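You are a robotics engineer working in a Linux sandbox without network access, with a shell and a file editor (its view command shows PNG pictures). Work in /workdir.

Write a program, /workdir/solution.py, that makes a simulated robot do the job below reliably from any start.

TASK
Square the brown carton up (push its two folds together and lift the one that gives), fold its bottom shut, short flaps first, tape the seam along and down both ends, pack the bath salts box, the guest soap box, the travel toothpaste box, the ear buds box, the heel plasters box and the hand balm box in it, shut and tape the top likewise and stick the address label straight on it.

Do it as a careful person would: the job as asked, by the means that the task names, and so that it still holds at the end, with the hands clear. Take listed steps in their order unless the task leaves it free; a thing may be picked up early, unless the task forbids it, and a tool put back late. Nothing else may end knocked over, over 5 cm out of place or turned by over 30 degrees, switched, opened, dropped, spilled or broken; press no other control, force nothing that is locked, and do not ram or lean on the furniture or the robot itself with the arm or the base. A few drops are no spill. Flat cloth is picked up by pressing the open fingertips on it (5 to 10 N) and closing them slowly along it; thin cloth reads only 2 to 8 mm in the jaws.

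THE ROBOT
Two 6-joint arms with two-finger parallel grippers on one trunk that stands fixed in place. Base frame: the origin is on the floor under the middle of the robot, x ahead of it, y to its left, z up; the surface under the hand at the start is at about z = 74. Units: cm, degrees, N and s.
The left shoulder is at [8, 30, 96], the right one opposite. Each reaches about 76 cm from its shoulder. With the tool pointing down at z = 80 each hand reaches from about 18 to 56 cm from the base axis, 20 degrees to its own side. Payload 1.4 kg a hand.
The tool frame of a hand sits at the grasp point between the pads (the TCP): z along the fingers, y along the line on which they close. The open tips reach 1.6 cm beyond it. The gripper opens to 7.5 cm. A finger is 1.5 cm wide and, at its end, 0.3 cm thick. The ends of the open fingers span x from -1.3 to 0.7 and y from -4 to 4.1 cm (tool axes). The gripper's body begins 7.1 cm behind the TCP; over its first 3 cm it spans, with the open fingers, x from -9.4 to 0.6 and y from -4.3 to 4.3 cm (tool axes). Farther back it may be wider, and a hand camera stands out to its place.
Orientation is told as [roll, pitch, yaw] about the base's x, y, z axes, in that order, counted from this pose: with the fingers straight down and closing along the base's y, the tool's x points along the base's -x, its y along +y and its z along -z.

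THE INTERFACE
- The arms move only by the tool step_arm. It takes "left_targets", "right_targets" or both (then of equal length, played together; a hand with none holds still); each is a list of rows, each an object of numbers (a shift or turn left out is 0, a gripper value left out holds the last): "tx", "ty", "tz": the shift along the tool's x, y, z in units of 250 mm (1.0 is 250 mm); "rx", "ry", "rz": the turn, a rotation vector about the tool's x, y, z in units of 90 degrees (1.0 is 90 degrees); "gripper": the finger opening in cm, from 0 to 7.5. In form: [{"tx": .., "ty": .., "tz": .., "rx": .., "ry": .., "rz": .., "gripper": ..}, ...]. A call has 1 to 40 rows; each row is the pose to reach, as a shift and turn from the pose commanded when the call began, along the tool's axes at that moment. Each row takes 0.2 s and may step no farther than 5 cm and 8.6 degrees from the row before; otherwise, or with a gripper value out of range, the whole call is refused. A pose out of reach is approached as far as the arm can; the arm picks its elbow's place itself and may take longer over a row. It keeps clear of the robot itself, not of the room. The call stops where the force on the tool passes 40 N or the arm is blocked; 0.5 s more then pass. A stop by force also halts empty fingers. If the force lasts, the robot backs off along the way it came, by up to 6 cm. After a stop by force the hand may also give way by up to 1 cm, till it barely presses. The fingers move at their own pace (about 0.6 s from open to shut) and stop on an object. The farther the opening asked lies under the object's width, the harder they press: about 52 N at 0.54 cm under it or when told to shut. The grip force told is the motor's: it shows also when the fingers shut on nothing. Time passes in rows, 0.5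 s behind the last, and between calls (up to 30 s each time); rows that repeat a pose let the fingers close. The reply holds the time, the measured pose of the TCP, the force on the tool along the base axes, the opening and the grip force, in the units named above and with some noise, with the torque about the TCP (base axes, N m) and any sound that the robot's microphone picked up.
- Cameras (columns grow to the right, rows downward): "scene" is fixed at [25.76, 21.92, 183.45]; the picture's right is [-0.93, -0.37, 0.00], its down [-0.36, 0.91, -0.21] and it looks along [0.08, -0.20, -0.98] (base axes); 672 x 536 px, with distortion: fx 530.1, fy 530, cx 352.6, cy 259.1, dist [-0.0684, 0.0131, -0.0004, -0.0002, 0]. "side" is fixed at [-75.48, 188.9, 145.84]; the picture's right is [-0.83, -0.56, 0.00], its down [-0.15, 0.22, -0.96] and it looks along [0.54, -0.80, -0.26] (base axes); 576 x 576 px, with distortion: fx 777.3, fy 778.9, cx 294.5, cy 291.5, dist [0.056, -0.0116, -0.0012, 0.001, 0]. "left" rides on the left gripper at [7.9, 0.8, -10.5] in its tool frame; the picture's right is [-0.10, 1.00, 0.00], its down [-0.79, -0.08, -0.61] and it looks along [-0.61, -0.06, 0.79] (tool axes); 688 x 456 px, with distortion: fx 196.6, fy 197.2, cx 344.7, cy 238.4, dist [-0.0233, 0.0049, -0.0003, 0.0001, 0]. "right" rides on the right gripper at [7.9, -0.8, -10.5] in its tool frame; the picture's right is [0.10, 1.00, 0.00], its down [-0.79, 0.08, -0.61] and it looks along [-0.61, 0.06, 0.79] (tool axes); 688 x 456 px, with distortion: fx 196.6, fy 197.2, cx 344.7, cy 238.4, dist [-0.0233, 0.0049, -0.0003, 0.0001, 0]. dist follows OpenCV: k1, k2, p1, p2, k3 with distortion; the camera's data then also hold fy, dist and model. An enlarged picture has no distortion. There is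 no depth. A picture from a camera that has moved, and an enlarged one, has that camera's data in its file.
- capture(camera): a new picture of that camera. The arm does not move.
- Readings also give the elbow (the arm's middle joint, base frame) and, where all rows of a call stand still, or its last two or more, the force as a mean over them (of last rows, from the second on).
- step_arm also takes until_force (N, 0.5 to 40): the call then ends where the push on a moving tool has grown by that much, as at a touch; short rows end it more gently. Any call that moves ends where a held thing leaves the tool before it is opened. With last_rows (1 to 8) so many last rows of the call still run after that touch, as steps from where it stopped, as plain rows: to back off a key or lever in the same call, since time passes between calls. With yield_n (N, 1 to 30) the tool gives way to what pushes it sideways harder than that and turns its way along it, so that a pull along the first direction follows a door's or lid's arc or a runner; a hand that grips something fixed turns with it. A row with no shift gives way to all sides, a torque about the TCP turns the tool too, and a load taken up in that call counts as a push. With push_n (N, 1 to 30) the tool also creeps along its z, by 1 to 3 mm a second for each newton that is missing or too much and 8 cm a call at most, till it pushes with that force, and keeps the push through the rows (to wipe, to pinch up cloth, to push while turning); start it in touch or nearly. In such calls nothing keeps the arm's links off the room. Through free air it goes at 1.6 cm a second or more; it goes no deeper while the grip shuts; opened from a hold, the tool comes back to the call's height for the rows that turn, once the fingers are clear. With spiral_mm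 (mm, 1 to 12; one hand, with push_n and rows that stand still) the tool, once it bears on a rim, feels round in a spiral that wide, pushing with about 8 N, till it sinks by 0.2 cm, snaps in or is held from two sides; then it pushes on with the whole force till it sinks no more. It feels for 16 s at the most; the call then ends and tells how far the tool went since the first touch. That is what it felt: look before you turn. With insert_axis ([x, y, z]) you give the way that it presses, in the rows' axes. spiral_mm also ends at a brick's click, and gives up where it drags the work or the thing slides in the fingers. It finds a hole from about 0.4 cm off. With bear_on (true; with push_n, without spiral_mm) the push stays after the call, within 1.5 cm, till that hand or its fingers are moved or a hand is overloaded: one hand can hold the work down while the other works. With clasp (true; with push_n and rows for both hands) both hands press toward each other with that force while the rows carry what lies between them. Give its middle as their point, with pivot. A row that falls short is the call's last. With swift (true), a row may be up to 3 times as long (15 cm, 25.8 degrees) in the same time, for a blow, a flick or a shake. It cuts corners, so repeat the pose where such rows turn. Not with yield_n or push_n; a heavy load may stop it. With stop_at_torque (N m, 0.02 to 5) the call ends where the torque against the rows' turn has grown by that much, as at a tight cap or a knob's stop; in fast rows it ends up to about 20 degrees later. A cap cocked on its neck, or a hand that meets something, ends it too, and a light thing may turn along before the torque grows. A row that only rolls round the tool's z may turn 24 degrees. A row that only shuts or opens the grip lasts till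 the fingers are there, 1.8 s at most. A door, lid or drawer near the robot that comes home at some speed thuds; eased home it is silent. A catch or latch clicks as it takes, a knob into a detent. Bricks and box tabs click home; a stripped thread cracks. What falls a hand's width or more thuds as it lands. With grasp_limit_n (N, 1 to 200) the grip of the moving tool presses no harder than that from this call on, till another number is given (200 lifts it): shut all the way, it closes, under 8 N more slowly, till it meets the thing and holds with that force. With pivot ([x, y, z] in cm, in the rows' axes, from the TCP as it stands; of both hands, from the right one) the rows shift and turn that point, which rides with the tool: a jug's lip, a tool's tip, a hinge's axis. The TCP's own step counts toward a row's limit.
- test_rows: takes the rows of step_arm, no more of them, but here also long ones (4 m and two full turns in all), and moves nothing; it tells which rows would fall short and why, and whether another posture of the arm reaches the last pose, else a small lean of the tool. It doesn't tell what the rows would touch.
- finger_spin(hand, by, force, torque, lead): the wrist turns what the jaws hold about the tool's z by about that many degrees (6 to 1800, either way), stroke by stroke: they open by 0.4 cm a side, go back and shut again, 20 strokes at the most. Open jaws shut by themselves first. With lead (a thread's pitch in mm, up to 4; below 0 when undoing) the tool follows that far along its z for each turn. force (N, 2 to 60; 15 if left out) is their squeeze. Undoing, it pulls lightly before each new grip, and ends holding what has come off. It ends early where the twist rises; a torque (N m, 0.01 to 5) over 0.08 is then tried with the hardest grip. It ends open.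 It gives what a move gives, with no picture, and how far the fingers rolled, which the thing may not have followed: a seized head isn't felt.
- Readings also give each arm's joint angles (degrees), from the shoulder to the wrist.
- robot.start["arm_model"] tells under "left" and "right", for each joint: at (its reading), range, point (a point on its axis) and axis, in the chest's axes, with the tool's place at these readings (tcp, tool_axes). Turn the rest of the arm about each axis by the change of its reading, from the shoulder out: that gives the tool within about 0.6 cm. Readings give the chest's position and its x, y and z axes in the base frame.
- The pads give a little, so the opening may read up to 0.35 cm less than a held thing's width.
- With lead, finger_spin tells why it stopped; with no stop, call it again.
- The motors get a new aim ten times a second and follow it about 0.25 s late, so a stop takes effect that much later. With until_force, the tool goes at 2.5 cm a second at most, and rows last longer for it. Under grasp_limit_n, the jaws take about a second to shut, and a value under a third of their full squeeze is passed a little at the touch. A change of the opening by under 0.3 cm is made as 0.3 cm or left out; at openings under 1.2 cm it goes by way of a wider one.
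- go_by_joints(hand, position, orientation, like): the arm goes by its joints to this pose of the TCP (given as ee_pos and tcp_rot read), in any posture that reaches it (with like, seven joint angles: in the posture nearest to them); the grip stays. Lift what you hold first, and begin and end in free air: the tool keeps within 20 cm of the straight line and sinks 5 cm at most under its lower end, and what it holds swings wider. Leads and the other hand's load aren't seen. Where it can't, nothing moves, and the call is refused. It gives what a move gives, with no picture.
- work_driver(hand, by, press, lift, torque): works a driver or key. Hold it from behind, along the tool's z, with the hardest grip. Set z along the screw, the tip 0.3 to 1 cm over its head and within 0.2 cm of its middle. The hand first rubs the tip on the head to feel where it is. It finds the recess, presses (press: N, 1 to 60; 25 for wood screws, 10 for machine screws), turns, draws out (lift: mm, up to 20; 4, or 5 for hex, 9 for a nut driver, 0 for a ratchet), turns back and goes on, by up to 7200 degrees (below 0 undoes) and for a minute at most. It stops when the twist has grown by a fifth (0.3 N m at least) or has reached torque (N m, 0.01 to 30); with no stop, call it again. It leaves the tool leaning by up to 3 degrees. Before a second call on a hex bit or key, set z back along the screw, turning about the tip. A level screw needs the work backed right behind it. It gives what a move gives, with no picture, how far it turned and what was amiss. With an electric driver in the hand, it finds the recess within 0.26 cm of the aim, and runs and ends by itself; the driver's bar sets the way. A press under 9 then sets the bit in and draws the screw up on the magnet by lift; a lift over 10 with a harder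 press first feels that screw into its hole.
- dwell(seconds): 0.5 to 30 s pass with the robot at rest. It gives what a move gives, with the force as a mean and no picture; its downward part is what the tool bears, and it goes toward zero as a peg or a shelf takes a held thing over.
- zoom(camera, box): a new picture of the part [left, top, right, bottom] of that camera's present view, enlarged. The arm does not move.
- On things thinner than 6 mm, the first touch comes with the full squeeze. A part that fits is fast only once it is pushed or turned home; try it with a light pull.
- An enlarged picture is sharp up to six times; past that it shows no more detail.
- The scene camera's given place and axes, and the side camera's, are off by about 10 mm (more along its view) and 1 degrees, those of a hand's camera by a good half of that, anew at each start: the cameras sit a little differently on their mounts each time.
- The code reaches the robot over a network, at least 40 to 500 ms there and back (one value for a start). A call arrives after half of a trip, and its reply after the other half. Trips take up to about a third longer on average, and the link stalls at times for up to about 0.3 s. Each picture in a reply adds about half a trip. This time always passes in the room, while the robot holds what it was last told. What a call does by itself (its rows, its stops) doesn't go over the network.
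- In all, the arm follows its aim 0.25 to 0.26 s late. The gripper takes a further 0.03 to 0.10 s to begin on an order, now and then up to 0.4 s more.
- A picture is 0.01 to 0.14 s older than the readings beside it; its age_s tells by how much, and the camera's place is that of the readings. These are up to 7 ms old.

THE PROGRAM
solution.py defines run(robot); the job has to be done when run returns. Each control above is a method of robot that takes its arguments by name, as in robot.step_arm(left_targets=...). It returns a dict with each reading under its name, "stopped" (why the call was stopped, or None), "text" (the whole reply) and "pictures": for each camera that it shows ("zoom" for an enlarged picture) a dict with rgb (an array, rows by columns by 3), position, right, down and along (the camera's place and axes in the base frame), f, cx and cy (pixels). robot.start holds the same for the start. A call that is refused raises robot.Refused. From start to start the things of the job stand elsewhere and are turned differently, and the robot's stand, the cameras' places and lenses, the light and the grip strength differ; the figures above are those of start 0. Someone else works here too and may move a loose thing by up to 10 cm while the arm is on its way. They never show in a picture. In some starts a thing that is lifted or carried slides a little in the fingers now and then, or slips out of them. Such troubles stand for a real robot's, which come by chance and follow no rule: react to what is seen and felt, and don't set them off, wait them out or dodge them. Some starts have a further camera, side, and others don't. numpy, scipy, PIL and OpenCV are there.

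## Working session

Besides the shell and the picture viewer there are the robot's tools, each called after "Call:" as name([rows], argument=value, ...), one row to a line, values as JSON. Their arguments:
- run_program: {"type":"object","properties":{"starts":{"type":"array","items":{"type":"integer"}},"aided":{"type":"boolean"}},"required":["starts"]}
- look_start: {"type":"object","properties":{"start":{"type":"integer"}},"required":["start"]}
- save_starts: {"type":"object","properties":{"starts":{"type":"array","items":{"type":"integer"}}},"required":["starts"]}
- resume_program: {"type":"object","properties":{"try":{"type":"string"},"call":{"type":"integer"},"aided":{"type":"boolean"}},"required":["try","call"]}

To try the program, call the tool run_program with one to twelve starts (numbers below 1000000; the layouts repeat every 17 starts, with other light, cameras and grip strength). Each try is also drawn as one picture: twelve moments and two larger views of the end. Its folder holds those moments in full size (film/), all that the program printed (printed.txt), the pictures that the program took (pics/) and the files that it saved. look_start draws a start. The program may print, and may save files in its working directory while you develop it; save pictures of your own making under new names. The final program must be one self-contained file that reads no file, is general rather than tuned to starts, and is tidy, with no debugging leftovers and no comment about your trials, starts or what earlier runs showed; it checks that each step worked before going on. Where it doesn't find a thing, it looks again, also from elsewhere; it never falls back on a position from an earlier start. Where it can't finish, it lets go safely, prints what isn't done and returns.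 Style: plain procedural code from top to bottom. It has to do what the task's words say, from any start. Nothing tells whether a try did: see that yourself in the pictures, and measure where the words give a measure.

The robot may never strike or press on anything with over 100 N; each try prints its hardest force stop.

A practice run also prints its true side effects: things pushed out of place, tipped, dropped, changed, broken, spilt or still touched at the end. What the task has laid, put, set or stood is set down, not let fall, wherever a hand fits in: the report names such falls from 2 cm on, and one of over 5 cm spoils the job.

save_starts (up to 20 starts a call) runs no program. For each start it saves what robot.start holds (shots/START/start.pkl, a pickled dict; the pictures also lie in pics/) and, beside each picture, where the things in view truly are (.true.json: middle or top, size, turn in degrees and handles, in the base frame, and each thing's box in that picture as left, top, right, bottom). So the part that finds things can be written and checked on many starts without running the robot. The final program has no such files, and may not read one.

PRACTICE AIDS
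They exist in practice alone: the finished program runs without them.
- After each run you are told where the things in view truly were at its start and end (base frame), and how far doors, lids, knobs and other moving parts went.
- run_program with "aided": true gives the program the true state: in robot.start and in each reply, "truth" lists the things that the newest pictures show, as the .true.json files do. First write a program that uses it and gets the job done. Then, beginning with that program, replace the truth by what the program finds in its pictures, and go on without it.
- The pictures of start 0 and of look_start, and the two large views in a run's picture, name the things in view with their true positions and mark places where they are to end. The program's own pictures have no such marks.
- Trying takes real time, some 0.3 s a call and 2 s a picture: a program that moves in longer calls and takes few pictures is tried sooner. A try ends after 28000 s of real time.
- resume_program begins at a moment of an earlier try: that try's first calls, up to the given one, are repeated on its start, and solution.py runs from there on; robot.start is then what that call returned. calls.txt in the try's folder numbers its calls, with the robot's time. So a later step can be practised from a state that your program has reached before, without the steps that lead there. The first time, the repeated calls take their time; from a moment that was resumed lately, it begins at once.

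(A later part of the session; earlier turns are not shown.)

View /workdir/tmp/a.png

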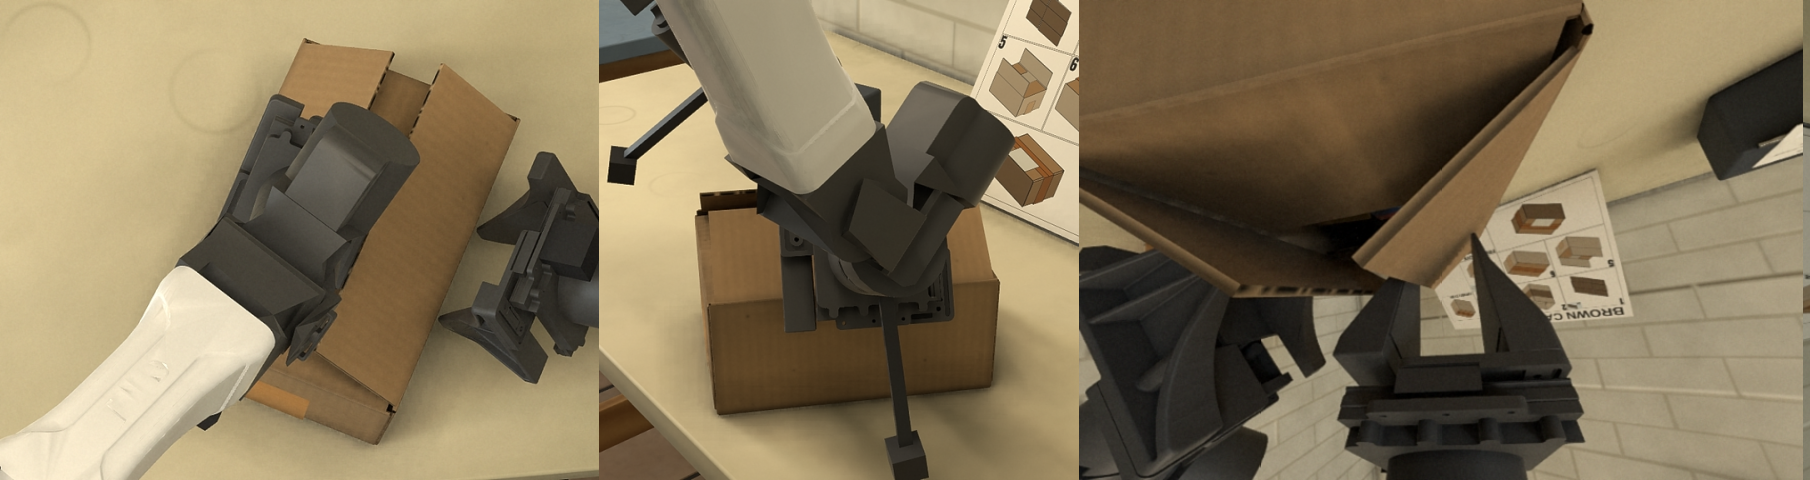

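```bash
cd /workdir && wc -l src/*.py && cat src/fold.py
```

```text
   326 src/dev.py
   427 src/find.py
   300 src/fold.py
   152 src/job.py
   172 src/kin.py
    80 src/label.py
   220 src/motion.py
   361 src/pack.py
   189 src/plan.py
   332 src/see.py
   160 src/shapes.py
   161 src/square.py
   290 src/tape.py
   186 src/turn.py
  3356 total


# ---------------------------------------------------------------- folding flaps

TIP_BALL = vec(-0.2, 0, 1.1)
FORK, SPREAD = 3.5, 6.5
BREAK_ANGLES = (0, 15, 30, 45, 60, 75, 90)
BREAK_REACH = (6.0, 6.0, 6.2, 6.3, 6.0, 5.6, 5.3)
INTO_PINCH, OVER_FLAP = -1.2 * Z, 3.0 * Z


def with_tip(pose, push, tip=TIP_BALL):
    """The same pose, pushing with the fingertips."""
    return placed(point_of(pose, tip), pose[1], tip, push)


def facing(face):
    pair = SHORT_FACES if face in SHORT_FACES else LONG_FACES
    return pair[face == pair[0]]


def outward(face):
    return S.pose["carton"][1] @ wall_frame(face, S.shear)[1]


def seam_direction():
    """The way that the tape runs: along the carton, from the robot's right to its left."""
    along = S.pose["carton"][1][:, 0]
    return along * np.sign(along[1])


def faces_for_hands(pair):
    """The face of a pair that lies on each hand's side."""
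    left = max(pair, key=lambda face: outward(face)[1])
    return {"left": left, "right": facing(left)}


def note_flaps(pair, end, angle):
    S.flaps.update({(face, end): angle for face in pair})
    note_carton(S.pose["carton"])


def flap_spot(face, end, angle, reach=None):
    """Where the middle of the fingertips lies when they touch a flap's outer face, and that face's normal."""
    pose = compose(S.pose["carton"], flap_frame(face, end, angle, S.shear))
    reach = np.interp(angle, BREAK_ANGLES, BREAK_REACH) if reach is None else reach
    return point_of(pose, vec(0, reach, 0.6 + WALL / 2)), pose[1][:, 2]


def folded_with(face, end):
    """A flap and those that it comes to lie on."""
    return [(face, end)] + [(short, end) for short in SHORT_FACES if face in LONG_FACES]


def flap_blocks(face, end, angle):
    return blocks_at(S.pose["carton"], [flap_block(face, end, angle, S.shear)])


def touches(hand, spot, normal, touched, blocks, rival, R=ORIENTATIONS, opening=0.0):
    """All poses with the fingertips at a spot on some blocks' face, and their margins."""
    R = R[R[:, :, 2] @ normal < -0.25]
    poses = spot - R @ TIP_BALL, R
    return poses, np.minimum(margin(hand, poses, hand_balls(opening, 1.0), blocks, rival),
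                             3 * clearance(moved(hand_balls(opening, -1.0), poses), touched))


def best_touch(hand, spot, normal, rival, shifts=()):
    """The pose that presses most squarely on a spot of the carton and leaves room, also for these shifts, and its margin."""
    poses, margins = touches(hand, spot, normal, room(), room(*CARTON_PARTS), rival)
    margins = np.minimum.reduce([margins] + [slack(hand, shifted(poses, by)) / 6 for by in (4 * normal, *shifts)])
    k = np.argmax(np.minimum(margins, 2.0) - poses[1][:, :, 2] @ normal)
    return pick(poses, k), margins[k]


def ghost(spot, out):
    """Balls about where a hand will be that reaches for a spot from outside and above."""
    return np.array([(*(spot + d * unit(out + 1.5 * Z)), d / 3) for d in (1, 4, 8, 12)])


def push_flap(hand, face, end, path, tip, holding):
    """Fold a flap as hard as it takes, while the other hand backs the light carton."""
    helper, out = other(hand), outward(face)
    push, held = 4.0 if face in SHORT_FACES else 6.0, where(helper)[0]
    for pose, angle in zip(path[1:], BREAK_ANGLES[1:]):
        normal = flap_spot(face, end, angle)[1]
        for _ in range(4):
            move(**{hand: [with_tip(pose, -push * normal, tip)], helper: [with_tip(holding, push * (normal @ out) * out)]}, step=1.0)
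            slid = (where(helper)[0] - held) @ out
            lag = (point_of(where(hand), tip) - point_of(pose, tip) - slid * out) @ normal + 0.08 * push
            dbg('push', hand, angle, np.array([push, lag, slid]), falls_short(hand), force(hand), fl(''))
            push = np.clip(push + 1.8 * (lag - 0.4), 2.0, 18.0)
            if lag < 1.0:
                break


def fork_tip(flip):
    return vec(-0.2, flip * (FORK / 2 + 0.15), 1.3)


def fork_options(hand, face, end, angle, flip, rival, leans):
    """Poses in which the open fingers straddle a flap at this angle and the outer one's pad bears on it, and their margins."""
    slant, lean = grid(range(-60, 61, 6), leans)
    c, s = cos_sin(slant)
    R = S.pose["carton"][1] @ flap_frame(face, end, lean)[1] @ tool(vec(s, -c, 0), flip * Z)
    spot, normal = flap_spot(face, end, angle)
    poses = spot - 0.3 * normal - R @ fork_tip(flip), R
    margins = margin(hand, poses, hand_balls(FORK), room(*folded_with(face, end)), rival)
    return poses, margins if angle else np.minimum(margins, slack(hand, shifted(poses, OVER_FLAP)) / 6 + 0.5)


def plan_fork(hand, face, end, rival, first=(0,), later=range(-40, 1, 8)):
    """The pinch of a flap, the poses that fold it with the outer finger, and their least margin."""
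    plans = [smoothest(hand, [fork_options(hand, face, end, angle, flip, rival, later if angle else first) for angle in BREAK_ANGLES])
             for flip in (1, -1)]
    path, least = max(plans, key=lambda plan: plan[1])
    return shifted(path[0], (FORK / 2 - 0.15 - WALL / 2) * outward(face) + INTO_PINCH), path, least


def fork_flap(hand, face, end, path, holding):
    """Let go of a pinched flap and fold it."""
    fingers(**{hand: FORK})
    move(**{hand: path[:1]}, step=1.0)
    push_flap(hand, face, end, path, fork_tip(np.sign(path[0][1][:, 1] @ outward(face))), holding)


def plan_short_breaks(end):
    """The right hand's pinch of its short flap, each hand's poses that fold its flap, and the least margin."""
    faces = faces_for_hands(SHORT_FACES)
    rival = ghost(flap_spot(faces["right"], end, 0)[0], np.zeros(3))
    pinch, paths, margins = {}, {}, {}
    for hand in ("left", "right", "left"):
        pinch[hand], paths[hand], margins[hand] = plan_fork(hand, faces[hand], end, rival)
        rival = body_balls(hand, pinch[hand], hand_balls(0))
    return pinch["right"], paths, min(margins.values())


def break_short_flaps(end):
    """Fold the short flaps for the first time: the left one while the right one is pinched, which keeps the
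    carton square, and the right one while the left hand backs the end wall."""
    faces = faces_for_hands(SHORT_FACES)
    pinch, paths, least = plan_short_breaks(end)
    dbg("break short", least.round(1), *[desc(h, paths[h][k]) for h in HANDS for k in (0, -1)])
    stop, out = flap_spot(faces["left"], end, 0, -0.9)
    fingers(left=FORK, right=5)
    go("left", shifted(paths["left"][0], OVER_FLAP + out))
    go("right", shifted(pinch, OVER_FLAP - INTO_PINCH))
    stayed("carton")
    move([shifted(paths["left"][0], out)], [pinch], step=1.0)
    fingers(5, right=0)
    pinched("right")
    fork_flap("left", faces["left"], end, paths["left"], pinch)
    dbg(fl('left'))
    move(paths["left"][:2:-1] + [shifted(paths["left"][3], 3 * Z)], [pinch], step=1.5)
    note_flaps([faces["left"]], end, 45.0)
    backing, also = best_touch("left", stop, out, np.vstack([body_balls("right", pose, hand_balls(FORK)) for pose in paths["right"]]))
    dbg("backing", also, desc("left", backing))
    fingers(left=0)
    go("left", shifted(backing, 2.5 * out))
    move([backing], step=0.8)
    fork_flap("right", faces["right"], end, paths["right"], backing)
    dbg(fl('right'))
    move([backing, shifted(backing, 2.5 * out)], paths["right"][:2:-1] + [shifted(paths["right"][3], 3 * Z)], step=1.5)
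    note_flaps([faces["right"]], end, 45.0)


OVERBEND = (20, 55, 90, 120, 148)


def plan_overbend(end):
    """For each hand the poses that press its short flap deep into the carton, and the least margin."""
    faces = faces_for_hands(SHORT_FACES)
    blocks = room(*[(face, end) for face in SHORT_FACES])
    rivals = [ghost(flap_spot(faces["right"], end, angle)[0], outward(faces["right"])) for angle in OVERBEND]
    paths, margins = {}, {}
    for hand in 2 * HANDS:
        face = faces[hand]
        paths[hand], margins[hand] = smoothest(hand, [
            touches(hand, *flap_spot(face, end, angle, 5.0 + (angle < 60)), flap_blocks(face, end, max(angle, 40)), blocks, rival)
            for angle, rival in zip(OVERBEND, rivals)])
        rivals = [body_balls(hand, pose, hand_balls(0, 1.0)) for pose in paths[hand]]
    return paths, min(margins.values())


def overbend_short_flaps(end):
    """Press both short flaps in so far and so long that they spring back to about level."""
    faces = faces_for_hands(SHORT_FACES)
    paths, least = plan_overbend(end)
    dbg("overbend", least.round(1), *[desc(h, paths[h][k]) for h in HANDS for k in (0, -1)])
    fingers(left=0, right=0)
    for hand in HANDS:
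        go(hand, paths[hand][0])
    move(**{hand: [with_tip(pose, -min(3, angle / 30) * flap_spot(faces[hand], end, angle)[1])
                   for pose, angle in zip(paths[hand], OVERBEND)] for hand in HANDS}, step=1.0)
    rest(20)
    dbg(fl("held"))
    move(**{hand: paths[hand][::-1] for hand in HANDS}, step=1.5)
    note_flaps(SHORT_FACES, end, 90.0)


def side_touches(spot, normal, touched, blocks, rival):
    """The right hand touches a long side with both fingers, side by side, so that the carton cannot swivel."""
    R = aim(heading_of(seam_direction()) - 90, np.arange(30, 80, 5), np.zeros(10))
    return touches("right", spot, normal, touched, blocks, rival, R, SPREAD)


def plan_long_breaks(end):
    """The left hand's pinch and poses for the far flap, the right one's for the near flap and wall, and the least margin."""
    faces = faces_for_hands(LONG_FACES)
    far, near = faces["left"], faces["right"]
    stop, out = flap_spot(near, end, 0, -0.8)
    pinch, far_path, least = plan_fork("left", far, end, ghost(stop, 3 * out))
    rival = body_balls("left", pinch, hand_balls(0))
    _, near_path, also = plan_fork("right", near, end, rival, (-16, -24, -32), (-16, -24, -32))
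    blocks = room("walls", *folded_with(near, end))
    backing, third = smoothest("right", [side_touches(stop + d * out, out, room(), blocks, rival) for d in (2.5, 0)])
    return pinch, far_path, near_path, backing, min(least, also, third)


def break_long_flaps(end):
    """Fold each long flap down and hold it till its crease gives; they spring back about half way."""
    faces = faces_for_hands(LONG_FACES)
    pinch, far_path, near_path, backing, least = plan_long_breaks(end)
    dbg("break long", least.round(1), desc("left", pinch), desc("left", far_path[-1]), desc("right", near_path[0]), desc("right", near_path[-1]), desc("right", backing[1]))
    fingers(left=5, right=FORK)
    go("left", shifted(pinch, OVER_FLAP - INTO_PINCH))
    go("right", shifted(near_path[0], OVER_FLAP + outward(faces["right"])))
    stayed("carton")
    move([pinch], [shifted(near_path[0], outward(faces["right"]))], step=1.0)
    fingers(5, left=0)
    pinched("left")
    fork_flap("right", faces["right"], end, near_path, pinch)
    move([pinch], [with_tip(near_path[-1], -8 * Z)])
    rest(15)
    move(right=near_path[:0:-1], step=1.5)
    dbg(fl("back"))
    note_flaps([faces["right"]], end, 53.0)
    fingers(right=SPREAD)
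    go("right", backing[0])
    move(right=backing[1:], step=0.8)
    fork_flap("left", faces["left"], end, far_path[:5], backing[1])
    move([far_path[3], far_path[2], shifted(far_path[2], 4 * Z)], backing[::-1], step=1.5)
    note_flaps([faces["left"]], end, 37.0)


def pinches(depth, alongs=(0.0,)):
    """Ways to pinch a flap, in its own frame: anywhere along it, slanted within its plane and either way round."""
    along, slant, flip = grid(alongs, range(-60, 61, 6), (1, -1))
    c, s = cos_sin(slant)
    return vec(along, FLAP - depth, 0), tool(vec(s, -c, 0), vec(0, 0, flip))


def carry_by_short_flaps(end, target):
    """Pinch both short flaps, set the carton down at a pose and pull it square."""
    faces = faces_for_hands(SHORT_FACES)
    start, grips, paths = S.pose["carton"], pinches(1.3), {}

    def flap_at(hand, t):
        return compose(between(start, target, t), flap_frame(faces[hand], end, 0, S.shear + t * (91 - S.shear)))

    for hand in HANDS:
        own = [one for name, blocks in carton_parts(S.flaps).items() if name != (faces[hand], end) for one in blocks]
        first, last = (compose(flap_at(hand, t), grips) for t in (0, 1))
        margins = np.minimum.reduce([margin(hand, first, hand_balls(5), room((faces[hand], end))),
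                                     margin(hand, last, hand_balls(3), room(*CARTON_PARTS) + blocks_at(target, own)),
                                     slack(hand, shifted(first, OVER_FLAP - INTO_PINCH)) / 6])
        k = np.argmax(np.minimum(margins, 2.5) - abs(grips[1][:, 0, 2]))
        paths[hand] = [shifted(compose(flap_at(hand, t), pick(grips, k)), 0.5 * Z * (0 < t < 1)) for t in np.linspace(0, 1, 7)]
        dbg('carry', hand, margins[k])
    fingers(left=5, right=5)
    for hand in HANDS:
        go(hand, shifted(paths[hand][0], OVER_FLAP - INTO_PINCH))
    stayed("carton")
    move(**{hand: paths[hand][:1] for hand in HANDS}, step=1.0)
    fingers(5, left=0, right=0)
    pinched(*HANDS)
    move(**paths, step=1.0, hold=2)
    fingers(left=4, right=4)
    lift(OVER_FLAP - INTO_PINCH, *HANDS)
    note_carton(target, 90.0)


def angles_of(pair, end):
    return np.array([S.flaps.get((face, end), 0.0) for face in pair])


def look_at_flaps(pair, end):
    stand_by(*HANDS)
    track(*[(face, end) for face in pair])
    return angles_of(pair, end)


def fold_short_flaps(end):
    if angles_of(SHORT_FACES, end).min() < 25:
        break_short_flaps(end)
        look_at_flaps(SHORT_FACES, end)
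    for _ in range(2):
        overbend_short_flaps(end)
        if look_at_flaps(SHORT_FACES, end).min() > 72:
            break
    require(angles_of(SHORT_FACES, end).min() > 55, "the short flaps do not stay down")
```

```bash
cd /workdir && cat src/motion.py && cat exp/far.py
```

```text
# ---------------------------------------------------------------- moving the arms

class State:
    """What the program knows: the robot, its last readings and what has been measured."""


S = State()


class Trouble(Exception):
    """A step did not work."""


def require(condition, complaint):
    if not condition:
        raise Trouble(complaint)


def begin(robot):
    S.robot = robot
    S.now = robot.start
    S.flaw = {hand: np.zeros(18) for hand in HANDS}
    S.sent = {hand: read_pose(hand) for hand in HANDS}
    S.lead = {hand: np.zeros(6) for hand in HANDS}
    S.unsure, S.packed, S.awkward = set(), set(), set()
    S.goal, S.load, S.held, S.grip, S.carried, S.pose, S.blocks, S.flaps = ({} for _ in range(8))
    S.shear, S.sounds, S.home, S.seen, S.on_the_way = 2.0, [], None, None, None


def other(hand):
    return HANDS[hand == "left"]


def read_pose(hand):
    return np.array(S.now[hand + "_ee_pos"], float), rpy(*S.now[hand + "_tcp_rot"])


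def sag(q):
    """How far the arm's weight bends the joints beyond their readings."""
    upper, fore, last = np.radians(np.moveaxis(np.cumsum(q[..., 1:4], -1), -1, 0))
    swing = np.radians(q[..., 4])
    return vec(0, 0.49 * np.sin(upper) + 0.37 * np.sin(fore - 0.24), 0, 0.64 * np.sin(last), 0.47 * np.cos(last) * np.sin(swing), 0)


def true_base(hand, flaw):
    """A flaw holds six joint offsets, the camera mount's shift and turn, and the arm base's; the base's told place
    makes up for most of what the offsets would shift a hand that points down."""
    return arm_base(hand) + flaw[12:15] + 0.43 * (flaw[2] + flaw[3]) * X, from_rotvec(np.radians(flaw[15:18] - 0.9 * Y))


def pose_at(hand, q, flaw=None):
    """Where the tool truly is at these joint readings."""
    flaw = S.flaw[hand] if flaw is None else flaw
    (p, R), (base, tilt) = forward(hand, q + sag(q) + flaw[:6]), true_base(hand, flaw)
    return base + (p - arm_base(hand)) @ tilt.T, tilt @ R


def joints_at(hand, pose):
    """The joint readings that put the tool truly at this pose."""
    base, tilt = true_base(hand, S.flaw[hand])
    q = inverse(hand, arm_base(hand) + (pose[0] - base) @ tilt, tilt.T @ pose[1]) - S.flaw[hand][:6]
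    return q - sag(q)


def wrench(push, lever):
    return np.r_[push, np.cross(lever, push) / 100]


def placed(point, R, offset, push=np.zeros(3)):
    """The pose that puts a point riding with the tool at a place, where it exerts a force."""
    return point - R @ offset, R, wrench(push, R @ offset)


def joints_to_send(hand, pose):
    """The joint angles to ask for a true pose; its third part, if any, is a force and torque to exert there."""
    q = joints_at(hand, pose)
    effort = pose[2] if len(pose) > 2 else np.zeros(6)
    if hand in S.load:
        weight, centre = S.load[hand]
        effort = effort + wrench(weight * Z, pose[1] @ centre)
    return q + np.degrees(jacobian(hand, q) @ effort / JOINT_STIFFNESS)


def joint_slack(q):
    """Degrees left before the nearest joint's end; below zero where a pose is out of reach."""
    return np.minimum(q - JOINT_LOW, JOINT_HIGH - q).min(-1)


def slack(hand, pose):
    return joint_slack(joints_at(hand, pose))


def where(hand):
    return pose_at(hand, inverse(hand, *read_pose(hand)))


def aimed(hand):
    return S.goal.get(hand) or pose_at(hand, inverse(hand, *S.sent[hand]))


def falls_short(hand):
    return aimed(hand)[0] - where(hand)[0]


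def gap(hand):
    return S.now[hand + "_finger_gap"]


def between(a, b, t):
    """The pose a fraction t of the way from pose a to pose b."""
    push = sum(share * pose[2] for share, pose in ((1 - t, a), (t, b)) if len(pose) > 2)
    return a[0] + t * (b[0] - a[0]), a[1] @ from_rotvec(t * rotvec(a[1].T @ b[1])), push + np.zeros(6)


def rows_between(pairs, step, swing):
    """How many rows it takes to get from the first to the second pose of all these pairs."""
    count = max(max(norm(b[0] - a[0]) / step, angle_between(a[1], b[1]) / swing) for a, b in pairs)
    return max(1, math.ceil(count - 1e-6))


def as_row(origin, pose):
    shift = origin[1].T @ (pose[0] - origin[0]) / 25.0
    spin = rotvec(origin[1].T @ pose[1]) / (math.pi / 2)
    return dict(zip(("tx", "ty", "tz", "rx", "ry", "rz"), map(float, (*shift, *spin))))


def move(left=None, right=None, step=2.0, swing=6.0, grip=None, hold=0, **options):
    """Lead the hands through lists of true poses.

    Each joint's aim runs ahead by what its friction would hold it back."""
    paths = {hand: path for hand, path in (("left", left), ("right", right)) if path}
    require(paths and all(slack(hand, pose) > -4 for hand, path in paths.items() for pose in path), "a place is out of reach")
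    last = {hand: aimed(hand) for hand in paths}
    joints = {hand: joints_to_send(hand, last[hand]) for hand in paths}
    rows = []
    for k in range(max(len(path) for path in paths.values())):
        goal = {hand: path[min(k, len(path) - 1)] for hand, path in paths.items()}
        count = rows_between([(forward(h, joints[h]), forward(h, joints_to_send(h, goal[h]))) for h in paths], step, swing)
        for i in range(count):
            rows.append({})
            for hand in paths:
                q = joints_to_send(hand, between(last[hand], goal[hand], (i + 1) / count))
                S.lead[hand] = np.clip(S.lead[hand] + 2 * (q - joints[hand]), -JOINT_LAG, JOINT_LAG)
                joints[hand], rows[-1][hand] = q, forward(hand, q + S.lead[hand])
        last = goal
    S.goal.update(last)
    play(rows + rows[-1:] * hold, grip, **options)


def play(rows, grip=None, **options):
    """Send rows of poses, as the motors read them, in as few calls as they allow."""
    hands, queue, S.sounds = list(rows[0]), [], []
    for before, row in zip([S.sent] + rows, rows):
        count = rows_between([(before[hand], row[hand]) for hand in hands], 4.8, 8.3)
        queue += [{hand: between(before[hand], row[hand], (i + 1) / count)[:2] for hand in hands} for i in range(count)]
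    while queue:
        part = list(itertools.takewhile(lambda row: all(angle_between(S.sent[h][1], row[h][1]) < 150 for h in hands), queue[:40]))
        queue = queue[len(part):]
        call = {hand + "_targets": [as_row(S.sent[hand], row[hand]) for row in part] for hand in hands}
        for hand, opening in (grip or {}).items():
            call[hand + "_targets"][0]["gripper"] = float(opening)
        S.now = S.robot.step_arm(**call, **options)
        S.sounds += re.findall(r"\w+", S.now.get("heard") or "")
        misses = [float(cm) + float(degrees) / 4 for cm, degrees in re.findall(r"short by ([\d.]+) cm and ([\d.]+) deg", S.now["text"])]
        if misses:
            S.unsure.update(hands)
        if S.now["stopped"] or max(misses, default=0) > 2.5:
            for hand in hands:
                way = [S.sent[hand]] + [row[hand] for row in part]
                S.sent[hand] = read_pose(hand) if "the measured one" in S.now["text"] else nearest_on(way, read_pose(hand))
                S.goal.pop(hand, None)
                S.unsure.add(hand)
            raise Trouble("a move was stopped")
        S.sent.update(part[-1])


def reset_aim(hand):
    """After a stop it is not known just where the motors aim; in free air, tell them anew."""
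    p, R = S.sent[hand]
    angles = Rotation.from_matrix(R @ TOOL_DOWN).as_euler("xyz", degrees=True)
    try:
        S.now = S.robot.go_by_joints(hand=hand, position=list(map(float, p)), orientation=list(map(float, angles)))
        S.unsure.discard(hand)
    except S.robot.Refused:
        pass


def nearest_on(path, pose):
    """The pose on a path that lies nearest to the given one."""
    options = [between(a, b, t)[:2] for a, b in zip(path, path[1:]) for t in np.linspace(0, 1, 11)]
    return min(options, key=lambda o: norm(o[0] - pose[0]) + 0.1 * angle_between(o[1], pose[1]))


def fingers(rows=4, **openings):
    """Open or shut the fingers; their jolt at a touch can stop the call, and then they are told once more."""
    options = {key: openings.pop(key) for key in list(openings) if key not in HANDS}
    try:
        play([{hand: S.sent[hand] for hand in openings}] * rows, openings, **options)
    except Trouble:
        play([{hand: S.sent[hand] for hand in openings}] * rows, openings, **options)


def rest(seconds=0.5):
    S.now = S.robot.dwell(seconds=seconds)


def settle(tolerance=0.15, **goals):
    """Make up for what the soft joints fall short of these poses, in free air."""
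    for _ in range(3):
        paths = {}
        for hand, goal in goals.items():
            p, R = where(hand)
            if norm(goal[0] - p) > tolerance or angle_between(goal[1], R) > 6 * tolerance:
                sent = aimed(hand)
                paths[hand] = [(sent[0] + 0.7 * (goal[0] - p), from_rotvec(0.7 * rotvec(goal[1] @ R.T)) @ sent[1])]
        if not paths:
            return
        move(**paths)
_fork = fork_flap
def fork_flap(hand, *a):
    _fork(hand, *a)
    if hand == "left":
        snap("after", S.pose["carton"][0] + 6 * Z, 40, ("scene", "side", "left", "right"))

def main():
    track()
    worked(break_long_flaps, "top")
    look_at_flaps(LONG_FACES, "top")
```

```bash
cd /workdir && cat src/job.py && cat src/plan.py
```

```text
# ---------------------------------------------------------------- the job

def keep_watch():
    """Look anew at whatever no longer seems to lie where it was."""
    view = shoot("scene")[0]
    for name in ("gun", *SLOTS):
        if name in S.pose and name not in S.packed:
            quality, in_sight = likeness([without_others(view, name)], name)[:, 0]
            if in_sight > 0.3 and quality < 0.38:
                relocate(name)


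def clear_table():
    for _ in range(2):
        keep_watch()
        for name in sorted(SLOTS, key=lambda name: -abs(S.pose[name][0][1] + 7)):
            if in_the_way(name):
                move_aside(name)


def facing_up():
    """1 if the carton's top is up, -1 if its bottom is, 0 if it lies on a wall."""
    return round(S.pose["carton"][1][2, 2])


def stand_upside_down():
    if facing_up() == 0:
        raise_carton("bottom", UPSIDE_DOWN_SPOTS)
        stand_by("left")
        track()
    require(facing_up() == -1, "the carton does not stand on its top")


def set_square():
    carry_by_short_flaps("bottom", spot_pose(UPSIDE_DOWN_SPOTS[0], "bottom"))
    stand_by(*HANDS)
    track()
    require(abs(S.shear - 90) < 9, "the carton is not square")


def fold_long_flaps(end):
    if not shut_enough(end):
        S.bench = seam_spot(end)
        slide_carton(end, S.bench)
        break_long_flaps(end)
    look_at_flaps(LONG_FACES, end)
    require(shut_enough(end), "the long flaps stand too far open")


def turn_over():
    if facing_up() == -1:
        lay_on_side(LYING_SPOTS)
        stand_by("right")
        track()
    if facing_up() == 0:
        raise_carton("top", UPRIGHT_SPOTS)
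        stand_by("left")
        track()
    require(facing_up() == 1, "the carton does not stand upright")
    slide_carton("top", spot_pose(PACKING_SPOT, "top"))
    look_at_flaps(SHORT_FACES, "top")


def shut_short_top_flaps():
    for name in SLOTS:
        forget(name)
    fold_short_flaps("top")


def put_label_on():
    if "feeder" not in S.blocks:
        take_label()
    if "left" in S.held:
        stick_label()
    check_label()


STEPS = [("find the things", survey), ("lay the tape gun ready", turn_gun), ("make room", clear_table), ("square the carton up", square_up),
         ("stand the carton on its top", stand_upside_down), ("set the carton square", set_square),
         ("fold the short bottom flaps", fold_short_flaps, "bottom"), ("fold the long bottom flaps", fold_long_flaps, "bottom"),
         ("tape the bottom", tape_seam, "bottom"), ("turn the carton over", turn_over),
         *((f"pack the {name}", pack_box, name) for name in SLOTS),
         ("fold the short top flaps", shut_short_top_flaps), ("fold the long top flaps", fold_long_flaps, "top"),
         ("tape the top", tape_seam, "top"), ("stick the label on", put_label_on), ("put the tape gun back", return_gun)]


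def release(hand):
    """After a mishap: note what has slipped out of a hand, let go of a pinched flap and draw the hand back."""
    if S.held.get(hand, "label") != "label" and gap(hand) < 1.2:
        empty_hand(hand)
        fingers(**{hand: 3.0}, grasp_limit_n=200)
    elif hand not in S.held and S.now[hand + "_grip_force"] > 5 and gap(hand) > 0.1:
        fingers(**{hand: min(gap(hand) + 2.5, 7.5)}, grasp_limit_n=200)
    if clearance(moved(riding(hand), where(hand)), room()) < 2.5:
        draw_back(hand)


def put_back(hand):
    """Set what a hand holds down where it was taken from, and stand by."""
    name = S.held.get(hand)
    if name == "gun":
        lay_gun(S.former[name])
    elif name in SLOTS:
        set_box_down(hand, S.taken_at, S.former[name])
    stand_by(hand)


def take_stock():
    if S.seen:
        track()
        for name in ("gun", *SLOTS):
            if name not in S.pose and name not in S.packed:
                search(name)
        keep_watch()


def worked(step, *details):
    try:
        step(*details)
        return True
    except Exception as trouble:
        dbg(trouble_text(trouble))
        print(f"Trouble: {trouble}")
        return False


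def recover():
    for step, *details in [(rest, 1.0)] + [(step, hand) for step in (release, put_back) for hand in HANDS[::-1]] + [(take_stock,)]:
        worked(step, *details)


def attempt(step, *details):
    """Do a step; after a mishap, get the hands free, look at things anew and try again."""
    for _ in range(5):
        if worked(step, *details):
            return True
        recover()
    return False


def run(robot):
    begin(robot)
    begin_seeing()
    for k, (_, step, *details) in enumerate(STEPS):
        if not attempt(step, *details):
            print("Not done: " + "; ".join(what for what, *_ in STEPS[k:]))
            if S.home and step is not return_gun:
                attempt(return_gun)
            return
    print("The parcel is packed, taped and labelled.")


# ---------------------------------------------------------------- planning

PARK = {hand: (vec(15, 58 * SIDE[hand], 100), aim(70 * SIDE[hand], 30)) for hand in HANDS}
WATCH = np.array([40.0, 10, 112, 70, 47, -87])
JOINT_SWEEP = np.array([1.0, 1.0, 0.8, 0.45, 0.35, 0.25])


def orientations():
    """Tool axes spread evenly over all that do not point upward."""
    rings = [(heading, lean) for lean in range(0, 85, 12)
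             for heading in np.linspace(0, 360, 1 + int(30 * cos_sin(lean)[1]), endpoint=False)]
    return np.array([aim(heading, lean, heading + np.arange(0, 360, 15.0)) for heading, lean in rings]).reshape(-1, 3, 3)


ORIENTATIONS = orientations()


def room(*without):
    """The blocks of everything that stands about, but for the things named."""
    return [TABLE_TOP, STAND, MAST] + [one for name, blocks in S.blocks.items() if name not in without for one in blocks]


def riding(hand, opening=None):
    """The balls of a hand and of what it carries, in its own frame."""
    return np.vstack([hand_balls(gap(hand) if opening is None else opening), S.carried.get(hand, np.zeros((0, 4)))])


def arm_now(hand):
    return body_balls(hand, where(hand), riding(hand))


def margin(hand, pose, local, blocks, neighbour=None):
    """How much room poses leave: to the joints' ends (a cm for six degrees), to blocks and to other balls."""
    result = np.array(slack(hand, pose) / 6)
    fine = result > 0
    if fine.any():
        balls = body_balls(hand, [np.broadcast_to(pose[0], fine.shape + (3,))[fine],
                                  np.broadcast_to(pose[1], fine.shape + (3, 3))[fine]], local)
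        free = clearance(balls, blocks)
        if neighbour is not None:
            free = np.minimum(free, apart(balls, neighbour) - 1.0)
        result[fine] = np.minimum(result[fine], free)
    return np.where(fine, result, result - 5)


def smoothest(hand, stages):
    """From options (poses and their margins) for each stage of a move, the series that has room and turns least."""
    cost, last, trail = None, None, []
    for poses, margins in stages:
        own = np.maximum(2.0 - margins, 0) ** 2 + 20 * np.maximum(0.3 - margins, 0)
        kept = np.argsort(own)[:1500]
        q = joints_at(hand, pick(poses, kept))[:, 3:] / 30
        before = None
        if last is None:
            cost = own[kept]
        else:
            way = (q * q).sum(1)[:, None] + (last * last).sum(1) - 2 * q @ last.T
            total = cost + way + way ** 2
            before = total.argmin(1)
            cost = total.min(1) + own[kept]
        trail.append((kept, before))
        last = q
    k, chosen = cost.argmin(), []
    for kept, before in reversed(trail):
        chosen.insert(0, kept[k])
        k = None if before is None else before[k]
    return [pick(poses, k) for (poses, _), k in zip(stages, chosen)], min(m[k] for (_, m), k in zip(stages, chosen))


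def route(a, b, clear):
    """Joint angles that lead from a to b through free air: two trees of ways grow till they meet."""
    def span(p, q):
        return abs((q - p) * JOINT_SWEEP).sum(-1)

    def steps(p, q, size=2.5):
        return np.linspace(p, q, 2 + int(span(p, q) / size))[1:]

    def grow(tree, q):
        way = tree[np.argmin(span(np.array([way[-1] for way in tree]), q))]
        line = steps(way[-1], q)
        free = np.argmin(np.r_[clear(line), False])
        if free:
            tree.append(way + [line[-1 if free == len(line) else free * 2 // 3]])
        return free == len(line)

    def shortened(way):
        points, corners = [q for pair in zip(way, way[1:]) for q in steps(*pair, 12.0)], way[:1]
        while points:
            k = next((k for k in range(len(points) - 1, 0, -1) if clear(steps(corners[-1], points[k])).all()), 0)
            corners, points = corners + [points[k]], points[k + 1:]
        return corners

    rng, trees = np.random.default_rng(0), [[[a]], [[b]]]
    for k in range(500):
        own, opposite = trees[k % 2], trees[1 - k % 2]
        if grow(own, opposite[-1][-1]):
            return shortened(shortened(trees[1][-1] + trees[0][-1][-2::-1])[::-1])[1:]
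        samples = own[rng.integers(len(own))][-1] + rng.normal(0, rng.choice((4, 10, 22)), (12, 6)) / np.sqrt(JOINT_SWEEP)
        samples = np.clip(samples, JOINT_LOW + 4, JOINT_HIGH - 4)
        for q in samples[clear(samples)][:2]:
            grow(own, q)
    return []


def go(hand, pose, without=()):
    """Go to a pose by the joints, keeping clear of the room and of the other arm."""
    require(slack(hand, pose) > -2, "a place is out of reach")
    blocks, local = room(*without), riding(hand)
    neighbour = arm_now(other(hand))
    ends = np.array([joints_at(hand, aimed(hand)), joints_at(hand, pose)])

    def distance(q):
        balls = body_balls(hand, pose_at(hand, q), local)
        return np.minimum(clearance(balls, blocks), apart(balls, neighbour) - 1.0)

    def clear(q):
        near_ends = at_ends + 0.15 * abs((q[:, None] - ends) * JOINT_SWEEP).sum(-1)
        return (distance(q) >= np.minimum(wanted, near_ends.min(1))) & (slack(hand, pose_at(hand, q)) > least_slack)

    at_ends, least_slack = distance(ends) - 0.3, min(-3, slack(hand, pose_at(hand, ends[0])) - 1)
    for wanted in (2.0, 1.3, 0.7, 0.1):
        corners = [ends[0]] + route(*ends, clear)
        if corners[1:]:
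            break
    require(corners[1:], "the arm finds no free way")
    path = [pose_at(hand, q) for a, b in zip(corners, corners[1:]) for q in np.linspace(a, b, 2 + int(abs(b - a).max() / 4))[1:]]
    move(**{hand: path[:-1] + [pose]}, step=4.0, swing=7.5)
    if hand in S.unsure:
        reset_aim(hand)


def park(*hands):
    for hand in hands:
        go(hand, PARK[hand])


def posture(hand, q):
    """A hand's pose at joint angles that are told for the left arm."""
    return forward(hand, q * np.where(np.isin(range(6), (0, 4, 5)), SIDE[hand], 1))


def stand_by(*hands):
    """Wait beside the work, with the hand's camera on it."""
    for hand in hands:
        go(hand, posture(hand, WATCH))


def lift(by, *hands, step=2.0):
    move(**{hand: [shifted(aimed(hand)[:2], by)] for hand in hands}, step=step)


def backed_off(pose, by=4.5):
    return pose[0] - by * pose[1][..., 2], pose[1]


def way_out(hand, pose, local, blocks, way, far_enough):
    """Poses that take a hand out of a tight place, each where it has most room."""
    rng, path = np.random.default_rng(0), [pose[:2]]
    shifts, spins = np.cross(rng.normal(0, 0.45, (300, 3)), way), rng.normal(0, 0.055, (300, 3))
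    while not far_enough(path[-1]) and len(path) < 30:
        options = path[-1][0] + 1.2 * way + shifts, from_rotvec(spins) @ path[-1][1]
        margins = margin(hand, options, local, blocks, arm_now(other(hand)))
        path.append(pick(options, np.argmax(np.minimum(margins, 2.5) - 0.1 * norm(shifts) - norm(spins))))
    return path


def draw_back(hand):
    """Take a hand away from whatever it may touch."""
    start, local, blocks = where(hand), riding(hand), room()

    def free(pose):
        return norm(pose[0] - start[0]) > 3 and clearance(moved(local, pose), blocks) > 2.5

    paths = [way_out(hand, start, local, blocks, unit(up * Z - start[1][:, 2]), free)[:14] for up in (0.1, 1.0, 10.0)]
    best = max(paths, key=lambda path: sum(min(margin(hand, pose, local, blocks), 2.0) - 2.2 for pose in path))
    move(**{hand: list(itertools.takewhile(lambda pose: slack(hand, pose) > -3, best))}, step=1.2)


def first_good(options, judge, enough=1.5):
    """The first option whose margin is enough, or else the one with the best."""
    judged = []
    for option in options:
        judged.append((judge(option), option))
        if judged[-1][0] >= enough:
            break
    dbg('first_good', len(judged), max(one[0] for one in judged))
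    return max(judged, key=lambda one: one[0])[1]
```

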